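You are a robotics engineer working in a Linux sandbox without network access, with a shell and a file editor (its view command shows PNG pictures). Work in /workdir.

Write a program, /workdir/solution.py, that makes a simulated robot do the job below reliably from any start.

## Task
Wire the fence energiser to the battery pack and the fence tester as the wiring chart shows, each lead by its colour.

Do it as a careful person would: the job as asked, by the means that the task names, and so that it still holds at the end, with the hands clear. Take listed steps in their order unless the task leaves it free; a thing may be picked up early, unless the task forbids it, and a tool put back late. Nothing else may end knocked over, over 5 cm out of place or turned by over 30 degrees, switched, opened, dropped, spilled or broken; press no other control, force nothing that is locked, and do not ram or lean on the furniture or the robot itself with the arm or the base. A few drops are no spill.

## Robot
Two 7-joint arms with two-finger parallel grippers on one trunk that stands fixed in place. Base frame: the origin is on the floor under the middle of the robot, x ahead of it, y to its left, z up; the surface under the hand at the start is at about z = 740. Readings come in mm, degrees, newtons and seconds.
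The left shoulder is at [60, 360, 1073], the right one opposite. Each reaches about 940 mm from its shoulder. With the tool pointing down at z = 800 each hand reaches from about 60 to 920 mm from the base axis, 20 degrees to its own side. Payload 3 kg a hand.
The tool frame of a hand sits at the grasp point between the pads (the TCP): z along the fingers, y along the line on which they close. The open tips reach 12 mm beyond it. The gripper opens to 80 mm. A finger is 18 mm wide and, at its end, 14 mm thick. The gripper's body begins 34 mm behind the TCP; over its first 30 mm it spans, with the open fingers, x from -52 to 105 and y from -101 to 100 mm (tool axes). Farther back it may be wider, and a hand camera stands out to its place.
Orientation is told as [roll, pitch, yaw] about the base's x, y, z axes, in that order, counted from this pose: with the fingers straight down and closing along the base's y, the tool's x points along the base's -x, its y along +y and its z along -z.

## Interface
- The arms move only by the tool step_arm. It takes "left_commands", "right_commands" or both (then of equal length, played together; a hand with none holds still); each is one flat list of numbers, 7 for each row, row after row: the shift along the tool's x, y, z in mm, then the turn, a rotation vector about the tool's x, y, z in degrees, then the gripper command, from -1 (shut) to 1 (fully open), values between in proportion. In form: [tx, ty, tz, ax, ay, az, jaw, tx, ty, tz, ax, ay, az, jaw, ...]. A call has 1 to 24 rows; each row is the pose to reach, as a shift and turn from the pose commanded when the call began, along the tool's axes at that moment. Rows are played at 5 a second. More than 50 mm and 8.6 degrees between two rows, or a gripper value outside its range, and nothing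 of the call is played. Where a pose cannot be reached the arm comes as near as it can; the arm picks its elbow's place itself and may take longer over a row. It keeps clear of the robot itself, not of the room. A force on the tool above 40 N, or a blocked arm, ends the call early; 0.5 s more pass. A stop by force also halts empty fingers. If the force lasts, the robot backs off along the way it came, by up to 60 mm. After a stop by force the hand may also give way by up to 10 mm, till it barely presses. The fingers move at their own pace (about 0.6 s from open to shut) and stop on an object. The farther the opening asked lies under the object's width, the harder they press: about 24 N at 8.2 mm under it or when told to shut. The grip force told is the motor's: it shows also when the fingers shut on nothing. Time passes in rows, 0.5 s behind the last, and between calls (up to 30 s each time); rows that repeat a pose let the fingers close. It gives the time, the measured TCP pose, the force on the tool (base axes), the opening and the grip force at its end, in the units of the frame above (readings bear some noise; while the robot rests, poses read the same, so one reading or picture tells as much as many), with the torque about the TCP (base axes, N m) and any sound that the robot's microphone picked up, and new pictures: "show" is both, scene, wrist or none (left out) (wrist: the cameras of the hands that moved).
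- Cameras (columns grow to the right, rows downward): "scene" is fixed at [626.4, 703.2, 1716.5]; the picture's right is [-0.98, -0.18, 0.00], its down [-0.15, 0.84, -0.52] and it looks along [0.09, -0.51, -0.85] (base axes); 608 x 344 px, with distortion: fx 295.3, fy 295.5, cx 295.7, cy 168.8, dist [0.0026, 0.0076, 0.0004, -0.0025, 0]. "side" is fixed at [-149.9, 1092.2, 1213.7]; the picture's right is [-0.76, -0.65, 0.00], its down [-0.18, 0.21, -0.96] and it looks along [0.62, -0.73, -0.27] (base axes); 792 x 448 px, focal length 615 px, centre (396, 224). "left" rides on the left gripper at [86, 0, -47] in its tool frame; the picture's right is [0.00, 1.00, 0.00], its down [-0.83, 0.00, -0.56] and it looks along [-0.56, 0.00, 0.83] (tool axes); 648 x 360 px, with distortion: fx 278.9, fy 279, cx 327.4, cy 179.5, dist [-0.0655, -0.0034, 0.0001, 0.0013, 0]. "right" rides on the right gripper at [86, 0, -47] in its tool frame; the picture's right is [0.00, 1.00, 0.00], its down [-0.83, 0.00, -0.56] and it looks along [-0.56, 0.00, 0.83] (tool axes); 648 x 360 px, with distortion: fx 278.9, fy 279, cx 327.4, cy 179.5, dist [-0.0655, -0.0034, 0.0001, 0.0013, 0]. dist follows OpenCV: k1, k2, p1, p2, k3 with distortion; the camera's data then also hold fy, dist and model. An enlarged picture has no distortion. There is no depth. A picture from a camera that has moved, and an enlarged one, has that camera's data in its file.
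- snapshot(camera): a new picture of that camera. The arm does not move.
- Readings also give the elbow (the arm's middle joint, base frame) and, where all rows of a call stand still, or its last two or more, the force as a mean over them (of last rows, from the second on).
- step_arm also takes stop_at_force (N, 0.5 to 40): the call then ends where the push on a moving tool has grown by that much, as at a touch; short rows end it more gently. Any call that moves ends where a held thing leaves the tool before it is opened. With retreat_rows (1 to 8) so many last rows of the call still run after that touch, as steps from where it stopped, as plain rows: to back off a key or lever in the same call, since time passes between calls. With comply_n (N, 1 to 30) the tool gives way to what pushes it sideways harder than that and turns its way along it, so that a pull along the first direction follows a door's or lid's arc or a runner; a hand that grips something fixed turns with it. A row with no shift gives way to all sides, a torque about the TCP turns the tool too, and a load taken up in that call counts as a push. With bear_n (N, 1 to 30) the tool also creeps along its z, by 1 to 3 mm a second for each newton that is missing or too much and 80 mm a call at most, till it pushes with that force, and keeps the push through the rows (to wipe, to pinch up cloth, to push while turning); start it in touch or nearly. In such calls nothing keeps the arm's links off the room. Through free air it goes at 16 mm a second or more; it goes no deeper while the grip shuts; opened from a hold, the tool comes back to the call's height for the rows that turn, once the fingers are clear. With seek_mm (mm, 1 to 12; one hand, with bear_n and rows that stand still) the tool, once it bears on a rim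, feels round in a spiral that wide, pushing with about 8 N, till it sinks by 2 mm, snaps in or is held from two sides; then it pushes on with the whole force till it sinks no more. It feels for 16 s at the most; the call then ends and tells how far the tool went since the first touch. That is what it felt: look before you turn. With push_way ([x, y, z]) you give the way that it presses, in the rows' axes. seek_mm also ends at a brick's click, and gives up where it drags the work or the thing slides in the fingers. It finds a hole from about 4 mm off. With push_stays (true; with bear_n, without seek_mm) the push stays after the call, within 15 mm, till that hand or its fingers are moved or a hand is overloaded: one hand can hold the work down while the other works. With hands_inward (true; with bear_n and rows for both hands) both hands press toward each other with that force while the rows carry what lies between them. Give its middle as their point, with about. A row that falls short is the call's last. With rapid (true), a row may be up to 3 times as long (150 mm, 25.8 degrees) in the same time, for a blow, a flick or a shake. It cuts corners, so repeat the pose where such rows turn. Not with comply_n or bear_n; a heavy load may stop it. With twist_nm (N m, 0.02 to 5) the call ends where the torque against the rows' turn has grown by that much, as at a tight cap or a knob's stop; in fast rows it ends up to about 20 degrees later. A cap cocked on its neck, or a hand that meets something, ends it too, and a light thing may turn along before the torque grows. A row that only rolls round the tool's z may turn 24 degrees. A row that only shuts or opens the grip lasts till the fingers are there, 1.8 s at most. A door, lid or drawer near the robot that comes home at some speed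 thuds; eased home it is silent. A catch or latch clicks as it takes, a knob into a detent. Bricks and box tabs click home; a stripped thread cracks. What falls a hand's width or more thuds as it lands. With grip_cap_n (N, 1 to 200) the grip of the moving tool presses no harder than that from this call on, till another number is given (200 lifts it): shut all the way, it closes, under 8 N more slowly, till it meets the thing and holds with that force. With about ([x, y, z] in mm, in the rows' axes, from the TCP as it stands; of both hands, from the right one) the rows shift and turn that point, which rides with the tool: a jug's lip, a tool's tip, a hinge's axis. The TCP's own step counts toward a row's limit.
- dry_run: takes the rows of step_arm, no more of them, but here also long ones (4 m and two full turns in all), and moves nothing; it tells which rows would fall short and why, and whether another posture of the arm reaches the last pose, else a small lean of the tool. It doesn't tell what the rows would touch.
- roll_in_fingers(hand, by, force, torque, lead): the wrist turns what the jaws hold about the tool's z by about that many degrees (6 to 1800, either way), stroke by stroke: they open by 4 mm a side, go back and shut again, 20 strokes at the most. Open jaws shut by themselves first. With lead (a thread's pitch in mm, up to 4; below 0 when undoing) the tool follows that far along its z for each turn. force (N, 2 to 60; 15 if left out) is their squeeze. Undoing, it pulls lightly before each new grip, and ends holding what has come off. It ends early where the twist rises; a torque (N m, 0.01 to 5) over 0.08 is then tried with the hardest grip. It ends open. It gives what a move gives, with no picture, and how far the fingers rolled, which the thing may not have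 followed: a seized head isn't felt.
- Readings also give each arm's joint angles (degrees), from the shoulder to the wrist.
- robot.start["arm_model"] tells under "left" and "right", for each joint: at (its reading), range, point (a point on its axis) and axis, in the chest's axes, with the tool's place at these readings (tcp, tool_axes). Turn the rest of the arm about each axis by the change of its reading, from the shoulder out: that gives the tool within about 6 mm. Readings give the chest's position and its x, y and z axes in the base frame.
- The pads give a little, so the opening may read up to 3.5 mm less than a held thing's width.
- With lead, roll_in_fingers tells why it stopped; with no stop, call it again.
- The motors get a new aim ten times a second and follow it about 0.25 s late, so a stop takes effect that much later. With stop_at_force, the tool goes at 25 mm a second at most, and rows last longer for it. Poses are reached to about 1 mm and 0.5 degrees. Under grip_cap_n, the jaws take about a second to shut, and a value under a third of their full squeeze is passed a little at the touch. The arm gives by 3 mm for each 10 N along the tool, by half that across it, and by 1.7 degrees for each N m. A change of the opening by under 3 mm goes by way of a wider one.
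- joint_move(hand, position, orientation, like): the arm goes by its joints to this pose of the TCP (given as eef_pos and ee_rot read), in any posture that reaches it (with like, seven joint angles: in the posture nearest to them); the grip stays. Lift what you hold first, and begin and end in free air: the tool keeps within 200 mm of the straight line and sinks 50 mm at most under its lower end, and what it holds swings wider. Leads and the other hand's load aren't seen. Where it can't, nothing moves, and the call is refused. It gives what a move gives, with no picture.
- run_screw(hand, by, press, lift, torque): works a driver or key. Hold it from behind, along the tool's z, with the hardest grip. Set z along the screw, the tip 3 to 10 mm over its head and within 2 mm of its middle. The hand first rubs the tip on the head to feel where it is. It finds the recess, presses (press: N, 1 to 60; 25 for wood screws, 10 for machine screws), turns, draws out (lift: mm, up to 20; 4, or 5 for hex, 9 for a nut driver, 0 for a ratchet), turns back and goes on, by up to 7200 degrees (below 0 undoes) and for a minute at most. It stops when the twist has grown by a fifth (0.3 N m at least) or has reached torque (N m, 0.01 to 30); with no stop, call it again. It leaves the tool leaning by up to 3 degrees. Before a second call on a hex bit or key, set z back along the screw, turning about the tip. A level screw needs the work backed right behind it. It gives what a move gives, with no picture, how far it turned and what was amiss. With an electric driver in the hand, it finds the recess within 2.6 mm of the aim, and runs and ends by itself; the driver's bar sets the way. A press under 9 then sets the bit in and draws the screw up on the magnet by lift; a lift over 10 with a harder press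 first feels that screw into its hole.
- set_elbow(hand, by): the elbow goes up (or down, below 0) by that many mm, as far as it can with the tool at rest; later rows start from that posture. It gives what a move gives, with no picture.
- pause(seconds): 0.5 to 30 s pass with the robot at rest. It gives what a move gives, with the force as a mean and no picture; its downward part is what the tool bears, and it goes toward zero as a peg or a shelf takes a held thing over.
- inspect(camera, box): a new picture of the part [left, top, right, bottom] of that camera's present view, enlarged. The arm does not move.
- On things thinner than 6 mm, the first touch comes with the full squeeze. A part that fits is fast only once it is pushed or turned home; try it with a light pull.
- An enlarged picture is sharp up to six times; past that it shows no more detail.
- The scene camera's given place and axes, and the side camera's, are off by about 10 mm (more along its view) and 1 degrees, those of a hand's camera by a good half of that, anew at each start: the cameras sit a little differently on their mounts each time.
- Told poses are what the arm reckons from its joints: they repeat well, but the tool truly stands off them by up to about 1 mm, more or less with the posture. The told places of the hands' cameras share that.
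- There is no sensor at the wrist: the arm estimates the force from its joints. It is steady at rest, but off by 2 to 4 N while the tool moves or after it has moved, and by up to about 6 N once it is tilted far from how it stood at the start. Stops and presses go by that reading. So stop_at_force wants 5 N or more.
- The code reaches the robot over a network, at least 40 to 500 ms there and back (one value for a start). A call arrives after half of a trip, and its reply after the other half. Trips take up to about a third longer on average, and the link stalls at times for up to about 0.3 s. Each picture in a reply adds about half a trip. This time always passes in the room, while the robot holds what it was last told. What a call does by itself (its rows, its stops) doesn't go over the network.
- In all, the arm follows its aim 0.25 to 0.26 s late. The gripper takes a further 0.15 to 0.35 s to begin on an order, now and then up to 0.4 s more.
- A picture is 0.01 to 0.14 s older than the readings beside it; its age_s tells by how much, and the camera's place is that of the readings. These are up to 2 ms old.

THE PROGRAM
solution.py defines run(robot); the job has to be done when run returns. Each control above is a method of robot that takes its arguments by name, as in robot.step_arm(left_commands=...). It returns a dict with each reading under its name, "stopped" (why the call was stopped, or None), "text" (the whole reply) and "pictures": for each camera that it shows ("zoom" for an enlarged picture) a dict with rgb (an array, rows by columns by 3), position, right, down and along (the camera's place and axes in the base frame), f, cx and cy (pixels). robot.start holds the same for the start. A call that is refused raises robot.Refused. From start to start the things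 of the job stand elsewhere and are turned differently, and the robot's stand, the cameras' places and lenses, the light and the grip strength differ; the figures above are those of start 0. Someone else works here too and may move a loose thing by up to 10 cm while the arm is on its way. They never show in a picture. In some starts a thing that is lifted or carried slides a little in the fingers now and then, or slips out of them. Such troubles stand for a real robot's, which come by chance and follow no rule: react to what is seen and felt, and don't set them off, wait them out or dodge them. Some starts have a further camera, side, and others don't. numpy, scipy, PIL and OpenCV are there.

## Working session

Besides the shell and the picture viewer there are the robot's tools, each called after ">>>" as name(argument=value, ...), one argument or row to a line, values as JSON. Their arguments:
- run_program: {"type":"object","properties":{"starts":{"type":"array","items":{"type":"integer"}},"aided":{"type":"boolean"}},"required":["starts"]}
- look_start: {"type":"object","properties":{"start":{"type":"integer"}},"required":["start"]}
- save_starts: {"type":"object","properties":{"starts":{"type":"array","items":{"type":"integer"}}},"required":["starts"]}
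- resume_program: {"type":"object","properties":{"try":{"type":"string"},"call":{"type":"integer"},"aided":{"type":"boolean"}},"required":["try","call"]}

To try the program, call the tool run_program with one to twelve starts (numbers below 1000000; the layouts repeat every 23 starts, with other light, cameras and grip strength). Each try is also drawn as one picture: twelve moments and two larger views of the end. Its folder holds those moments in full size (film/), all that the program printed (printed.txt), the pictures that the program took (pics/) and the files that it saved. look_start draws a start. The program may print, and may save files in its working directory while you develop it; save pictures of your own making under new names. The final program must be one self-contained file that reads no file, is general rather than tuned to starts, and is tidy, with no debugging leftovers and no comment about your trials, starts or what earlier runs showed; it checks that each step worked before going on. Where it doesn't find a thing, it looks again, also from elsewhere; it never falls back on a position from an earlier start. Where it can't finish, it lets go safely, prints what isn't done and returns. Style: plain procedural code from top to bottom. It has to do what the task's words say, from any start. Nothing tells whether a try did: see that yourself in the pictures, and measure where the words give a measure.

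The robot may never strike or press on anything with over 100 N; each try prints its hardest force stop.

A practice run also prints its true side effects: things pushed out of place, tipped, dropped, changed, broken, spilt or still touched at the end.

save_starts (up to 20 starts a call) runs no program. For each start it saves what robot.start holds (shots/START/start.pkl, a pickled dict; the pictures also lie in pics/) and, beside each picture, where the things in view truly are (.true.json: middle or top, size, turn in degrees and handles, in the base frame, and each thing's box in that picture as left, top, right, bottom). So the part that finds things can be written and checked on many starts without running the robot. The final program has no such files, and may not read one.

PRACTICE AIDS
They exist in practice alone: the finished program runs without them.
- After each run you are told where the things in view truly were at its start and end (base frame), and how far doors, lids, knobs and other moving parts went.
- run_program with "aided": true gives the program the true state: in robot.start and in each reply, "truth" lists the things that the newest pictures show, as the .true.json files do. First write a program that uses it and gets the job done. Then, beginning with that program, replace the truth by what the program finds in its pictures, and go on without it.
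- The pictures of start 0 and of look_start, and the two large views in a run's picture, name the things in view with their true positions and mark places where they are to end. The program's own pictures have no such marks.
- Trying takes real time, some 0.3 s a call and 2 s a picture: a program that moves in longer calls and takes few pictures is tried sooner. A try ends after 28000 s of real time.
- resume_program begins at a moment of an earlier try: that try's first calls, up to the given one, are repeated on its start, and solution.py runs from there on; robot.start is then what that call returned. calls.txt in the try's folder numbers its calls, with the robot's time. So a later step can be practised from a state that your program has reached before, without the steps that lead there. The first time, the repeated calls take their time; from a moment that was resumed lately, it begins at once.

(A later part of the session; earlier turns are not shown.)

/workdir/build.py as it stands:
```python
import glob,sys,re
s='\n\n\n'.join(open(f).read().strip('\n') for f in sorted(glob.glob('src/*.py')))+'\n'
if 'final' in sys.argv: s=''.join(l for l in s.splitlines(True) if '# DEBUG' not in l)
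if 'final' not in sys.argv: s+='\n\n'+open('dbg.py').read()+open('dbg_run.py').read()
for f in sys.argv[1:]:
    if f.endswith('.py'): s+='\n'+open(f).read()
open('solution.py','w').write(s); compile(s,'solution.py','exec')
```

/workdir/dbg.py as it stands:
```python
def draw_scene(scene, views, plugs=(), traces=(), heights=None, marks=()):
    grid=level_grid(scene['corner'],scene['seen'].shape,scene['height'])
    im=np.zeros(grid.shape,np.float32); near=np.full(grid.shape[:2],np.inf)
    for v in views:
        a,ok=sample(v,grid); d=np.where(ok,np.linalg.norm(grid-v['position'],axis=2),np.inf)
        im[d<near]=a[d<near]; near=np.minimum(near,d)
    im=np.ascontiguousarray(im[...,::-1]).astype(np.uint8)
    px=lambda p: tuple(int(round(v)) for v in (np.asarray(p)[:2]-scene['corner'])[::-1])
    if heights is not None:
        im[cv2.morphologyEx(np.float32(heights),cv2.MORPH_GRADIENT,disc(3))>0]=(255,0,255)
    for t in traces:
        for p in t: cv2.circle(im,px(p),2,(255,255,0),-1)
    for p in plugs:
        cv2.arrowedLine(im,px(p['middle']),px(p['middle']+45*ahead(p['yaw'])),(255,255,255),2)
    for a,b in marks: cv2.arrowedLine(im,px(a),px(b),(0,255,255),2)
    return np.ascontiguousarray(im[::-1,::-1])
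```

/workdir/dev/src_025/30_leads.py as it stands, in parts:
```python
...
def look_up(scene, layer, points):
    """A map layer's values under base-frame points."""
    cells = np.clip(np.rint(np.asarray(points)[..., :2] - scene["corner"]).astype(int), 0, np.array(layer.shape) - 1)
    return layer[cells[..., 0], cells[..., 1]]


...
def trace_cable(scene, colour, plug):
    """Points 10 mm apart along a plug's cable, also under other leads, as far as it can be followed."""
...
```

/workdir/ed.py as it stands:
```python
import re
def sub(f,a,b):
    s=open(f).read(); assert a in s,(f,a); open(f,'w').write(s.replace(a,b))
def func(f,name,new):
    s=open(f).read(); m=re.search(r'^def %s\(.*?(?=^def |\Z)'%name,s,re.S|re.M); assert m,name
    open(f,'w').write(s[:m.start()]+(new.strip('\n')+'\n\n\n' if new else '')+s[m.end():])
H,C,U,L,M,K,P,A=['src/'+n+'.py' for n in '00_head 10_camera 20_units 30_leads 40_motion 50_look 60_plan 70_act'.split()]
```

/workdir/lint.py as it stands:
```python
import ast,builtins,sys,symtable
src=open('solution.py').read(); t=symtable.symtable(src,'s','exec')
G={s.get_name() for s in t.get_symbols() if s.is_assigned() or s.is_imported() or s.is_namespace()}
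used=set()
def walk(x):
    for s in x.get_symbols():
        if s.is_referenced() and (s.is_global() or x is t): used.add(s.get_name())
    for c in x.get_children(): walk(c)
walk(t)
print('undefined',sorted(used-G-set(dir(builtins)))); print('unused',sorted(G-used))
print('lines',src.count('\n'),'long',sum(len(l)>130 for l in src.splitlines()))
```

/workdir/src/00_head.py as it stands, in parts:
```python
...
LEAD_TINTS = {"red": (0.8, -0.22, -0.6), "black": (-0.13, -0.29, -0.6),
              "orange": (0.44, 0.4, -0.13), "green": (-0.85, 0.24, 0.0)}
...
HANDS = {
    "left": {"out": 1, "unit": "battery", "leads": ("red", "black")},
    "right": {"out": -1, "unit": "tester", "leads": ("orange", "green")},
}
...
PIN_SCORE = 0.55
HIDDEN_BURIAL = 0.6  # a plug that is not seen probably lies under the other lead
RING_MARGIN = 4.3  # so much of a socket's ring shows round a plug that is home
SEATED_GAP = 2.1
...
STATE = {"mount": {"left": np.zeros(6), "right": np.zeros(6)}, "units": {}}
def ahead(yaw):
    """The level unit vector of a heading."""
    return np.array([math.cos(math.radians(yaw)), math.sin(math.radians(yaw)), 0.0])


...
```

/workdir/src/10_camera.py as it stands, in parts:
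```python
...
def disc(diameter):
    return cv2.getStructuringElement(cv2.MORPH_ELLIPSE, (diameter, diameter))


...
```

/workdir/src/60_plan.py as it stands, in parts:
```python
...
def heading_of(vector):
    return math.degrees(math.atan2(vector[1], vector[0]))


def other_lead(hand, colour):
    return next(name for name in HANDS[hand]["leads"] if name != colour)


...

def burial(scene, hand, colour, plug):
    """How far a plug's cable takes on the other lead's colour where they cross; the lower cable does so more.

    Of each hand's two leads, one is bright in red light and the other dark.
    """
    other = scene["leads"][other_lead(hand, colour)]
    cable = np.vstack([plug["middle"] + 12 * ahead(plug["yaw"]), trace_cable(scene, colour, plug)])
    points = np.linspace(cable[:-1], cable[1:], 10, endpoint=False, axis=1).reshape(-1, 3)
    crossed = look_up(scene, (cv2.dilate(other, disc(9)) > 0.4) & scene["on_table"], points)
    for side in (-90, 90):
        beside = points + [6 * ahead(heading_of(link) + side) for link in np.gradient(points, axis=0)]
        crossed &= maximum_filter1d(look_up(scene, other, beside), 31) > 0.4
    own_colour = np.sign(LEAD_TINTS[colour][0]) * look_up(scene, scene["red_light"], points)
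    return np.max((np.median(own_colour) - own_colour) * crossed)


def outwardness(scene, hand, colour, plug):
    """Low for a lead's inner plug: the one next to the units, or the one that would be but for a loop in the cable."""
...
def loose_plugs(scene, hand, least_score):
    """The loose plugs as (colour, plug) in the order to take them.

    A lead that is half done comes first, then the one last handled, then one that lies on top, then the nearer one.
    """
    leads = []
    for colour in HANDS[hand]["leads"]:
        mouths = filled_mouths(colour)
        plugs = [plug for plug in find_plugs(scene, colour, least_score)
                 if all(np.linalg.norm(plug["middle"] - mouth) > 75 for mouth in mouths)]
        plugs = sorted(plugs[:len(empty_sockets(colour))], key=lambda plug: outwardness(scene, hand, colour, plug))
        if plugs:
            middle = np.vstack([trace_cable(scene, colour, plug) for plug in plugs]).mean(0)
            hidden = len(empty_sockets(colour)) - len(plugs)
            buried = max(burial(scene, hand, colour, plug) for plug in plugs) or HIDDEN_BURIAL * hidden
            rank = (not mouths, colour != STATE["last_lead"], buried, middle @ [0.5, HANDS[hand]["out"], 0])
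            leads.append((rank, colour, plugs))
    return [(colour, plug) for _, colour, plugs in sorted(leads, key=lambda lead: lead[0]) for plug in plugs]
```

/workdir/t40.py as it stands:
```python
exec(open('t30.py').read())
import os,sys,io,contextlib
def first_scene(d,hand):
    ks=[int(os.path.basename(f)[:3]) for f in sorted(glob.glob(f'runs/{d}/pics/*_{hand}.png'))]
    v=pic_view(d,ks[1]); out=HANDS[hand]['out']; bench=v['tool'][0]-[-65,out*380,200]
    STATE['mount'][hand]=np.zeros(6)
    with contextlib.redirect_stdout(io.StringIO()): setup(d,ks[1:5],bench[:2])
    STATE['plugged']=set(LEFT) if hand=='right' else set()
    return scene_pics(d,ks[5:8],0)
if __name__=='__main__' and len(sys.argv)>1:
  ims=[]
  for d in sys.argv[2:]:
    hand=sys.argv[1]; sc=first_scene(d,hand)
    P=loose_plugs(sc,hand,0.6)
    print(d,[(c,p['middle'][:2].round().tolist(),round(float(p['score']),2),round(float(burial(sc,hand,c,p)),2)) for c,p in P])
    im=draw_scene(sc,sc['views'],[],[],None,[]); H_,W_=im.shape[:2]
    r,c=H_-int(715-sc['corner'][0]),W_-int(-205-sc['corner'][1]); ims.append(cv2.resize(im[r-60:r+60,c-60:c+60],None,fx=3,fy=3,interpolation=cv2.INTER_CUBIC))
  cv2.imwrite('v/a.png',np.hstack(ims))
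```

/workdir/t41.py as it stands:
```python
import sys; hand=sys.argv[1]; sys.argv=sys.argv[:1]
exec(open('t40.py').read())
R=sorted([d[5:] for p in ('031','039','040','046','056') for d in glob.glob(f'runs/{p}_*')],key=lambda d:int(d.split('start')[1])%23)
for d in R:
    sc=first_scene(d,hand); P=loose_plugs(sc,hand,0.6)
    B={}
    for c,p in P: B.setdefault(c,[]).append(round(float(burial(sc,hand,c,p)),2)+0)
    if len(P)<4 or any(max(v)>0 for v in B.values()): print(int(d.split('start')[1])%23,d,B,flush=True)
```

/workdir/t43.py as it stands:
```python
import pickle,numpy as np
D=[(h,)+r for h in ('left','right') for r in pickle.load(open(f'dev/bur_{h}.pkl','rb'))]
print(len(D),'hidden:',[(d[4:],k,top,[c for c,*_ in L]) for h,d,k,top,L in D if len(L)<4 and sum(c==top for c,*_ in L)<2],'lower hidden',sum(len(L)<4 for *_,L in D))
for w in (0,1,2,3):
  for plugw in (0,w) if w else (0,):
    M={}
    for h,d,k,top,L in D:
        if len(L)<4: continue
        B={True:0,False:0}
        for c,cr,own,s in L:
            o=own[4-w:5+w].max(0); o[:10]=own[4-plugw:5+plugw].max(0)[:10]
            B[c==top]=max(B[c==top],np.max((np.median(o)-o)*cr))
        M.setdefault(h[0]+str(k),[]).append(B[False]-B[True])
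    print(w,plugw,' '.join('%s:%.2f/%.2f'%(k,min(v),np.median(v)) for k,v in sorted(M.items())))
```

```bash
cd /workdir && cat src/70_act.py
```

```text
# ---------------------------------------------------------------- handling the leads

def let_go(robot, hand):
    """Opens the fingers a little and lifts them off whatever they held."""
    set_jaw(robot, hand, np.clip(STATE["reading"][hand + "_width"] + 6, JAW_AJAR, JAW_WIDE))
    pose = STATE["aim"][hand]
    move(robot, hand, [shifted(pose, 45 * UP - 0.3 * max(pose[4], 0) * ahead(pose[3]))], STEADY)
    STATE["aim"][hand] = measured_pose(hand)


def hover_over(robot, hand, grip):
    """Brings the open fingers just above a grip and maps what lies below; None if something was in the way."""
    above = travel(robot, hand, at_height(grip, TABLE_Z + 150), JAW_AJAR + 12)
    if not (above and move(robot, hand, [shifted(grip, 45 * UP)], stop_at_force=12)):
        return None
    return level_map([picture(robot, hand)], grip[:2] - 100, (200, 200), PLUG_Z)


def holds(hand, widths):
    return widths[0] < STATE["reading"][hand + "_width"] < widths[1]


def close_on(robot, hand, grip, opening, widths, shut=0):
    """Lowers the fingers to a grip and shuts them; tells whether they hold something of the expected width."""
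    descent = [shifted(grip, height * UP) for height in (25, 3, 2, 1.4, 0.9, 0.4, 0)]
    move(robot, hand, descent, jaw=opening, stop_at_force=8)
    held_up = measured_pose(hand)[2] - grip[2]
    if held_up > 2:
        return False
    if held_up > 0.55:  # the fingertips bear on the table and would scrape it
        move(robot, hand, [shifted(grip, (held_up + 0.3) * UP)])
    set_jaw(robot, hand, shut)
    return holds(hand, widths)


def shift_lead(robot, hand, colour, poses):
    """Pinches a lead at the first pose, moves it through the others and lets go; tells whether that worked."""
    grip = poses[0]
    scene = hover_over(robot, hand, grip)
    if scene is None:
        return False
    section = strip(scene, scene["leads"][colour], grip[:3], grip[3], (-3, 3), (-11, 11)).mean(0)
    if section.sum() < 2:
        return False
    grip = shifted(grip, np.average(np.arange(-11, 12), weights=section) * ahead(grip[3] + 90))
    breadth = strip(scene, scene["leads"][colour], grip[:3], grip[3], (-9, 9), (-15, 15)).max(0).sum()
    held = close_on(robot, hand, grip, max(breadth + 13, JAW_AJAR), LEAD_WIDTHS, JAW_PINCH)
    moved = held and move(robot, hand, poses[1:], SLOW, stop_at_force=7)
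    if held:
        move(robot, hand, [at_height(STATE["aim"][hand], grip[2] + 5)], stop_at_force=8)
    let_go(robot, hand)
    return moved


def pick(robot, hand, colour, plug, grip):
    """Takes a plug by its barrel, after a close look at it; gives the pose of the grip, or None."""
    scene = hover_over(robot, hand, grip)
    if scene is None:
        return None
    skew = grip[3] - plug["yaw"]
    for seen in find_plugs(scene, colour, PLUG_SCORE - 0.1):
        better = grip_pose(seen, skew, grip[4])
        if np.abs(better - grip).max() < 10:
            if close_on(robot, hand, better, JAW_AJAR + 0.4 * abs(skew), BARREL_WIDTHS):
                return better
            let_go(robot, hand)
            break
    return None


def lay_down(robot, hand, grip):
    """Takes the held plug back the way it came and lowers it to the table."""
    way = way_to_lane(grip)[::-1]
    free = shifted(STATE["aim"][hand], [-10, 0, 0])
    in_lane = shifted(way[0], [0, free[1] - way[0][1], 0])
    move(robot, hand, [free, at_height(free, CARRY_Z), in_lane, *way], STEADY)
    move(robot, hand, [at_height(STATE["aim"][hand], grip[2] + 2)], stop_at_force=8)


def plug_in_fingers(view, hand):
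    """How far ahead of the TCP the held plug's bright pin begins, and how far to the left; None if it is not seen."""
    pose = measured_pose(hand)
    offsets = np.moveaxis(np.mgrid[10:56:0.5, -12:12.1:0.5], 0, -1)
    image, _ = sample(view, pose[:3] - 2 * UP + offsets @ [ahead(pose[3]), ahead(pose[3] + 90)])
    along, across = np.mgrid[-4:20:0.5, -5:5.1:0.5]
    pin = cv2.GaussianBlur(np.float32((along >= 0) & (along < 15) & (np.abs(across) < 1.8)), (0, 0), 1.0)
    score = cv2.matchTemplate(np.log(image.min(2) + 8), pin, cv2.TM_CCOEFF_NORMED)
    if score.max() < PIN_SCORE:
        return None
    return offsets[np.unravel_index(score.argmax(), score.shape)] - [along.min(), across.min()]


def before_socket(socket, gap, tilt):
    """The pose that holds a plug in line with a socket, this far short of home."""
    mouth, yaw = socket_pose(socket)
    return pose_at(mouth - (HOME_GAP + gap) * ahead(yaw) + GRIP_RISE * UP, yaw, tilt)


def short_of(hand, home):
    return (home - STATE["aim"][hand])[:3] @ ahead(home[3])


def find_hole(robot, hand, home):
    """Feels gently for a socket's hole with the pin, at the aim and then round it; tells whether the pin went in."""
    way = ahead(home[3])
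    if not move(robot, hand, [shifted(home, 12 * UP - 29 * way), shifted(home, -20 * way)], STEADY, stop_at_force=10):
        return False
    probes = sorted(itertools.product(range(-3, 4), repeat=2), key=lambda probe: math.hypot(1.1 * probe[0], probe[1]))
    stops, limit = [], PIN_IN
    for count in range(PROBE_COUNT):
        if count == FACE_PROBES:  # the face has been felt by now, and the deepest place is judged anew against it
            limit = max(limit, np.percentile(stops, 75) - PIN_DIP)
            probes.insert(count, probes[np.argmin(stops)])
        left, up = PROBE_PITCH * np.array(probes[count])
        aim = shifted(home, left * ahead(home[3] + 90) + up * UP)
        move(robot, hand, [shifted(aim, -gap * way) for gap in np.linspace(18, 8, 12)], stop_at_force=6)
        stops.append(short_of(hand, home))
        if not holds(hand, BARREL_WIDTHS):
            break
        if stops[-1] < limit:
            return True
        move(robot, hand, [shifted(aim, -20 * way)])
    return False


def press(robot, hand, yaw, force, rows):
    """Bears along a heading, giving way sideways; tells whether a plug was heard to snap in."""
    pose = STATE["aim"][hand]
    way = (tool_axes(pose).T @ ahead(yaw)).tolist()
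    STATE["reading"] = robot.step_arm(**rows_for(hand, [pose] * rows), push_way=way, bear_n=force, comply_n=5)
    STATE["aim"][hand] = measured_pose(hand)
    return "snap" in str(STATE["reading"].get("heard"))


def push_home(robot, hand, home):
    """Presses a plug in, harder each time that it stalls, and seats it once it snaps; tells whether it did snap."""
    force = 15
    for _ in range(8):
        before = short_of(hand, home)
        if press(robot, hand, home[3], force, 8):
            press(robot, hand, home[3], 15, 4)
            return True
        if before - short_of(hand, home) < 3:
            force += 5
        if force > 25 or STATE["reading"]["stopped"]:
            break
    return False


def way_to_lookout(grip, lookout):
    """The poses that carry a gripped plug to the lane and along it.

    Where a long way runs near the table's edge, it goes high and farther ahead, lest the lead trail off the table.
    """
    way = way_to_lane(grip)
    if abs(grip[1] - lookout[1]) > CABLE_LENGTH and lookout[0] < STATE["edge"] + 100:
        way += [pose_at([STATE["edge"] + 150, y, TRAVEL_Z], 0, LANE_TILT) for y in (grip[1], lookout[1])]
        way.append(at_height(lookout, TRAVEL_Z - 30))
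    return [*way, lookout]


def plug_in(robot, hand, socket, grip):
    """Carries the held plug to a socket, looks at both, and pushes it in; tells whether it went in."""
    lookout = at_height(before_socket(socket, LANE_GAP - HOME_GAP, LANE_TILT), CARRY_Z)
    lookout[0] = min(lookout[0], front_line() - LANE_GAP)
    if not move(robot, hand, way_to_lookout(grip, lookout), STEADY):
        return False
    move(robot, hand, [pose_at(lookout[:3], lookout[3], LANE_TILT + 21)], STEADY)
    view = picture(robot, hand)
    held = plug_in_fingers(view, hand)
    if held is None or not refind_unit(view, socket[0]):
        return False
    reach, left = held
    home = before_socket(socket, reach - HOME_GAP, grip[4])
    home = shifted(home, -left * ahead(home[3] + 90))
    if not find_hole(robot, hand, home):
        return False
    if not push_home(robot, hand, home):
        STATE["silent"].add(socket)
    return True


def connect(robot, hand, colour, plug, grip):
    """Takes a plug to its lead's next empty socket, or lays it down again if it will not go in; tells which."""
    grip = pick(robot, hand, colour, plug, grip)
    if grip is None:
        return False
    socket = empty_sockets(colour)[0]
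    if plug_in(robot, hand, socket, grip):
        STATE["plugged"].add(socket)
    elif holds(hand, LEAD_WIDTHS):
        lay_down(robot, hand, grip)
    let_go(robot, hand)
    return socket in STATE["plugged"]


def cable_leaves(view, colour, socket):
    """Whether a lead's cable comes straight out of a socket."""
    mouth, yaw = socket_pose(socket)
    scene = level_map([view], mouth[:2] - [130, 60], (130, 120), SOCKET_Z)
    return strip(scene, scene["leads"][colour], mouth, yaw, (-66, -46), (-8, 8)).max(1).mean() > 0.5


def proud_plugs(view, hand):
    """Notes which plugs are home and strikes off those that are gone; gives grips on those that need another push.

    A plug needs one if it stands out, or if it went in without a snap.
    """
    grips = []
    for colour in HANDS[hand]["leads"]:
        for socket in STATE["plugged"].intersection(WIRING[colour]):
            gap = seating_gap(view, socket)
            STATE["seated"].discard(socket)
            if gap < SEATED_GAP and socket not in STATE["silent"]:
                STATE["seated"].add(socket)
            elif gap < SEATED_GAP or cable_leaves(view, colour, socket):
                grips.append(before_socket(socket, min(gap, 9) + 1, 38))
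            else:
                STATE["plugged"].remove(socket)
            STATE["silent"].discard(socket)
    return grips


def check_sockets(robot, hand):
    """Looks at this hand's sockets and pushes home each plug that needs it; tells whether they could be seen."""
    for pushes_left in (2, 1, 0):
        view = look_at_sockets(robot, hand)
        grips = proud_plugs(view, hand) if view else []
        if not (grips and pushes_left):
            break
        for grip in grips:
            above = move(robot, hand, [shifted(grip, 60 * UP)], STEADY, JAW_AJAR + 4)
            if above and close_on(robot, hand, grip, JAW_AJAR + 4, BARREL_WIDTHS):
                push_home(robot, hand, grip)
            let_go(robot, hand)
    return view is not None


def take_step(robot, scene, hand):
    """Connects one plug, or moves one to where it can be picked up; tells whether there was anything to try.

    After looks that led to nothing, it accepts poorer matches of a plug and no longer keeps to a half-done lead.
    """
    half_done = [colour for colour in HANDS[hand]["leads"] if len(empty_sockets(colour)) == 1]
    for colour, plug in loose_plugs(scene, hand, PLUG_SCORE - 0.035 * scene["idle"]):
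        if half_done and colour not in half_done and scene["idle"] < 2:
            break
        grip = plan_pick(robot, scene, hand, colour, plug)
        poses = plan_shift(robot, scene, hand, colour, plug) if grip is None else [grip]
        if poses is None:
            continue
        STATE["last_lead"] = colour
        if grip is None:
            shift_lead(robot, hand, colour, poses)
        if grip is None or not connect(robot, hand, colour, plug, grip):
            STATE["missed"].append(poses[0])
        return True
    return False


def wire_side(robot, hand):
    """Works step by step, with a new look before each, until this hand's leads are in or nothing more can be done."""
    idle, looks, STATE["missed"] = 0, 0, []
    while check_sockets(robot, hand) and any(map(empty_sockets, HANDS[hand]["leads"])):
        if idle == len(LOOK_SHIFTS) or looks == MOST_LOOKS:
            break
        scene = look_at_leads(robot, hand, idle)
        idle = 0 if take_step(robot, scene, hand) else idle + 1
        looks += 1
    travel(robot, hand, look_pose(hand, "rest"))


def run(robot):
    STATE.update(reading=robot.start, units={}, hand_points=hand_points())
    STATE.update(plugged=set(), seated=set(), silent=set(), last_lead=None)
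    STATE.update(mount={hand: np.zeros(6) for hand in HANDS}, jaw={hand: JAW_WIDE for hand in HANDS})
    STATE.update(aim={hand: measured_pose(hand) for hand in HANDS})
    try:
        if get_bearings(robot):
            for hand in [*HANDS] * 2:
                wire_side(robot, hand)
        else:
            print("The units could not be located.")
    except robot.Refused as refusal:
        print(f"The robot refused a move: {refusal}")
        for hand in HANDS:
            let_go(robot, hand)
    for colour, sockets in WIRING.items():
        for name, label in sorted(set(sockets) - STATE["seated"]):
            print(f"Not done: the {colour} lead is not home in the {name}'s {label} socket.")
```

```bash
cd /workdir && cat > e22.py <<'EOF'
from ed import *
func(P,'burial','''
def burial(scene, hand, colour, plug):
    """How far a plug's cable takes on the other lead's colour where they cross; the lower cable does so more.

    Of each hand's two leads, one is bright in red light and the other dark.
    """
    other = scene["leads"][other_lead(hand, colour)]
    cable = np.vstack([plug["middle"] + 12 * ahead(plug["yaw"]), trace_cable(scene, colour, plug)])
    points = np.linspace(cable[:-1], cable[1:], 10, endpoint=False, axis=1).reshape(-1, 3)
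    left = np.array([ahead(heading_of(link) + 90) for link in np.gradient(points, axis=0)])
    crossed = look_up(scene, (cv2.dilate(other, disc(9)) > 0.4) & scene["on_table"], points)
    for side in (-6, 6):
        crossed &= maximum_filter1d(look_up(scene, other, points + side * left), 31) > 0.4
    own_light = np.sign(LEAD_TINTS[colour][0]) * scene["red_light"]
    own_colour = np.max([look_up(scene, own_light, points + side * left) for side in (-1, 0, 1)], axis=0)
    return np.max((np.median(own_colour) - own_colour) * crossed)
''')
sub(P,'''            buried = max(burial(scene, hand, colour, plug) for plug in plugs) or HIDDEN_BURIAL * hidden
            rank = (not mouths, colour != STATE["last_lead"], buried, middle @ [0.5, HANDS[hand]["out"], 0])
''','''            buried = max(burial(scene, hand, colour, plug) for plug in plugs)
            rank = (not mouths, colour != STATE["last_lead"], hidden, buried, middle @ [0.5, HANDS[hand]["out"], 0])
''')
sub(P,'''then one that lies on top, then the nearer one.
''','''then one that lies on top, then the nearer one.
    A lead with a plug that is not seen probably lies under the other.
''')
sub(H,'''HIDDEN_BURIAL = 0.6  # a plug that is not seen probably lies under the other lead
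''','')
EOF
python e22.py && python build.py && python t43.py && (timeout 500 python t41.py right > v/r.txt 2>&1 & timeout 500 python t41.py left > v/l.txt 2>&1; wait; echo RIGHT; cat v/r.txt; echo LEFT; cat v/l.txt)
```

```text
125 hidden: [] lower hidden 10
0 0 l10:0.75/0.94 l12:0.46/0.52 l14:-0.01/0.44 l4:0.57/0.63 l6:0.52/0.70 l7:-0.05/0.20 l9:0.63/0.74 r0:0.09/0.32 r13:0.40/0.48 r16:0.34/0.40 r17:0.33/0.37 r2:0.45/0.52 r4:0.27/0.46 r5:0.44/0.54
1 0 l10:0.77/0.95 l12:0.44/0.50 l14:0.03/0.46 l4:0.49/0.65 l6:0.47/0.65 l7:0.06/0.28 l9:0.60/0.65 r0:0.11/0.32 r13:0.36/0.47 r16:0.42/0.48 r17:0.33/0.42 r2:0.41/0.54 r4:0.26/0.48 r5:0.38/0.55
1 1 l10:0.68/0.81 l12:0.44/0.50 l14:0.03/0.46 l4:0.49/0.65 l6:0.47/0.65 l7:0.06/0.28 l9:0.60/0.65 r0:0.11/0.32 r13:0.36/0.47 r16:0.42/0.48 r17:0.33/0.42 r2:0.41/0.54 r4:0.26/0.48 r5:0.38/0.55
2 0 l10:0.77/0.95 l12:0.30/0.38 l14:0.05/0.46 l4:0.36/0.50 l6:0.32/0.43 l7:0.09/0.29 l9:0.50/0.65 r0:0.11/0.31 r13:0.36/0.47 r16:0.42/0.49 r17:0.32/0.37 r2:0.35/0.46 r4:0.26/0.42 r5:0.33/0.49
2 2 l10:0.51/0.66 l12:0.30/0.38 l14:0.05/0.46 l4:0.36/0.50 l6:0.32/0.43 l7:0.09/0.29 l9:0.50/0.65 r0:0.11/0.31 r13:0.36/0.47 r16:0.42/0.49 r17:0.32/0.37 r2:0.35/0.46 r4:0.26/0.42 r5:0.33/0.49
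3 0 l10:0.76/0.95 l12:0.13/0.24 l14:0.05/0.46 l4:0.27/0.39 l6:0.24/0.34 l7:0.07/0.27 l9:0.50/0.65 r0:0.11/0.31 r13:0.36/0.47 r16:0.42/0.49 r17:0.25/0.30 r2:0.25/0.40 r4:0.24/0.34 r5:0.28/0.42
3 3 l10:0.43/0.58 l12:0.13/0.24 l14:0.05/0.46 l4:0.27/0.39 l6:0.24/0.34 l7:0.07/0.27 l9:0.50/0.65 r0:0.11/0.31 r13:0.36/0.47 r16:0.42/0.49 r17:0.25/0.30 r2:0.25/0.40 r4:0.24/0.34 r5:0.28/0.42
RIGHT
0 031_start713 {'green': [0.34, 0.33], 'orange': [0.59, 0.59]}
0 040_start736 {'green': [0.22, 0.22], 'orange': [0.74, 0.74]}
0 046_start46000 {'green': [0.4, 0.4], 'orange': [0.49, 0.6]}
0 056_start115000 {'green': [0.35, 0.35], 'orange': [0.58, 0.58]}
2 031_start715 {'green': [0.14, 0.15], 'orange': [0.82, 0.74]}
2 039_start1106 {'green': [0.16, 0.16], 'orange': [0.68, 0.65]}
2 046_start46002 {'green': [0.2, 0.2], 'orange': [0.61, 0.61]}
2 056_start115002 {'green': [0.18, 0.17], 'orange': [0.73, 0.73]}
4 031_start717 {'green': [0.15, 0.15], 'orange': [0.69, 0.64]}
4 039_start1085 {'green': [0.13, 0.13], 'orange': [0.58, 0.62]}
4 046_start46004 {'green': [0.18, 0.22], 'orange': [0.54, 0.54]}
4 056_start115004 {'green': [0.2, 0.21], 'orange': [0.64, 0.69]}
5 031_start718 {'green': [0.36, 0.34], 'orange': [0.74, 0.74]}
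5 039_start1063 {'green': [0.12, 0.12], 'orange': [0.68, 0.71]}
5 056_start115005 {'green': [0.11, 0.11], 'orange': [0.65, 0.66]}
8 031_start721 {'green': [0.38, 0.38], 'orange': [0.0]}
8 039_start1043 {'green': [0.44, 0.46], 'orange': [0.0]}
8 039_start1112 {'green': [0.39, 0.39], 'orange': [0.0]}
8 046_start46008 {'green': [0.4, 0.4], 'orange': [0.0]}
8 056_start115008 {'green': [0.54, 0.54], 'orange': [0.0]}
13 039_start1071 {'green': [0.17, 0.17], 'orange': [0.57, 0.57]}
16 040_start729 {'green': [0.23, 0.23], 'orange': [0.65, 0.59]}
17 040_start730 {'green': [0.28, 0.27], 'orange': [0.72, 0.72]}
17 046_start46017 {'green': [0.28, 0.31], 'orange': [0.68, 0.75]}
LEFT
4 031_start717 {'black': [0.1, 0.1], 'red': [0.74, 0.75]}
4 039_start1085 {'black': [0.21, 0.19], 'red': [0.63, 0.7]}
4 046_start46004 {'black': [0.09, 0.09], 'red': [0.61, 0.68]}
4 056_start115004 {'black': [0.12, 0.12], 'red': [0.79, 0.79]}
6 031_start719 {'black': [0.09, 0.09], 'red': [0.7, 0.7]}
6 040_start742 {'black': [0.09, 0.09], 'red': [0.78, 0.77]}
6 056_start115006 {'black': [0.13, 0.13], 'red': [0.81, 0.73]}
7 031_start720 {'black': [0.13, 0.13], 'red': [0.64, 0.63]}
7 040_start743 {'black': [0.17, 0.17], 'red': [0.55, 0.54]}
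7 046_start46007 {'black': [0.22, 0.22], 'red': [0.41, 0.46]}
7 056_start115007 {'black': [0.32, 0.34], 'red': [0.45, 0.45]}
9 031_start722 {'red': [0.0, 0.0], 'black': [0.64, 0.63]}
9 040_start745 {'red': [0.0, 0.0], 'black': [0.79, 0.79]}
9 046_start46009 {'red': [0.0, 0.0], 'black': [0.66, 0.67]}
9 056_start115009 {'red': [0.0, 0.0], 'black': [0.84, 0.84]}
10 031_start723 {'red': [0.0, 0.0], 'black': [0.79, 0.0]}
10 039_start1045 {'red': [0.08, 0.08], 'black': [0.0]}
10 046_start46010 {'red': [0.0, 0.0], 'black': [0.83, 0.0]}
10 056_start115010 {'red': [0.0, 0.0], 'black': [0.87, 0.0]}
12 039_start1001 {'black': [0.2, 0.2], 'red': [0.74, 0.79]}
12 046_start46012 {'black': [0.04, 0.04], 'red': [0.57, 0.57]}
14 039_start1026 {'black': [0.13, 0.12], 'red': [0.59, 0.6]}
14 040_start727 {'black': [0.15, 0.15], 'red': [0.74, 0.74]}
14 046_start46014 {'black': [0.18, 0.19], 'red': [0.63, 0.64]}
```

```bash
cd /workdir && python build.py final && python lint.py && cp solution.py dev/final_057.py && diff dev/final_055.py solution.py; grep -n "DEBUG\|LOG\|open(" solution.py
```

```text
undefined []
unused ['run']
lines 1228 long 0
63d62
< HIDDEN_BURIAL = 0.6  # a plug that is not seen probably lies under the other lead
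903a903
>     left = np.array([ahead(heading_of(link) + 90) for link in np.gradient(points, axis=0)])
905,908c905,908
<     for side in (-90, 90):
<         beside = points + [6 * ahead(heading_of(link) + side) for link in np.gradient(points, axis=0)]
<         crossed &= maximum_filter1d(look_up(scene, other, beside), 31) > 0.4
<     own_colour = np.sign(LEAD_TINTS[colour][0]) * look_up(scene, scene["red_light"], points)
---
>     for side in (-6, 6):
>         crossed &= maximum_filter1d(look_up(scene, other, points + side * left), 31) > 0.4
>     own_light = np.sign(LEAD_TINTS[colour][0]) * scene["red_light"]
>     own_colour = np.max([look_up(scene, own_light, points + side * left) for side in (-1, 0, 1)], axis=0)
921a922
>     A lead with a plug that is not seen probably lies under the other.
932,933c933,934
<             buried = max(burial(scene, hand, colour, plug) for plug in plugs) or HIDDEN_BURIAL * hidden
<             rank = (not mouths, colour != STATE["last_lead"], buried, middle @ [0.5, HANDS[hand]["out"], 0])
---
>             buried = max(burial(scene, hand, colour, plug) for plug in plugs)
>             rank = (not mouths, colour != STATE["last_lead"], hidden, buried, middle @ [0.5, HANDS[hand]["out"], 0])
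```

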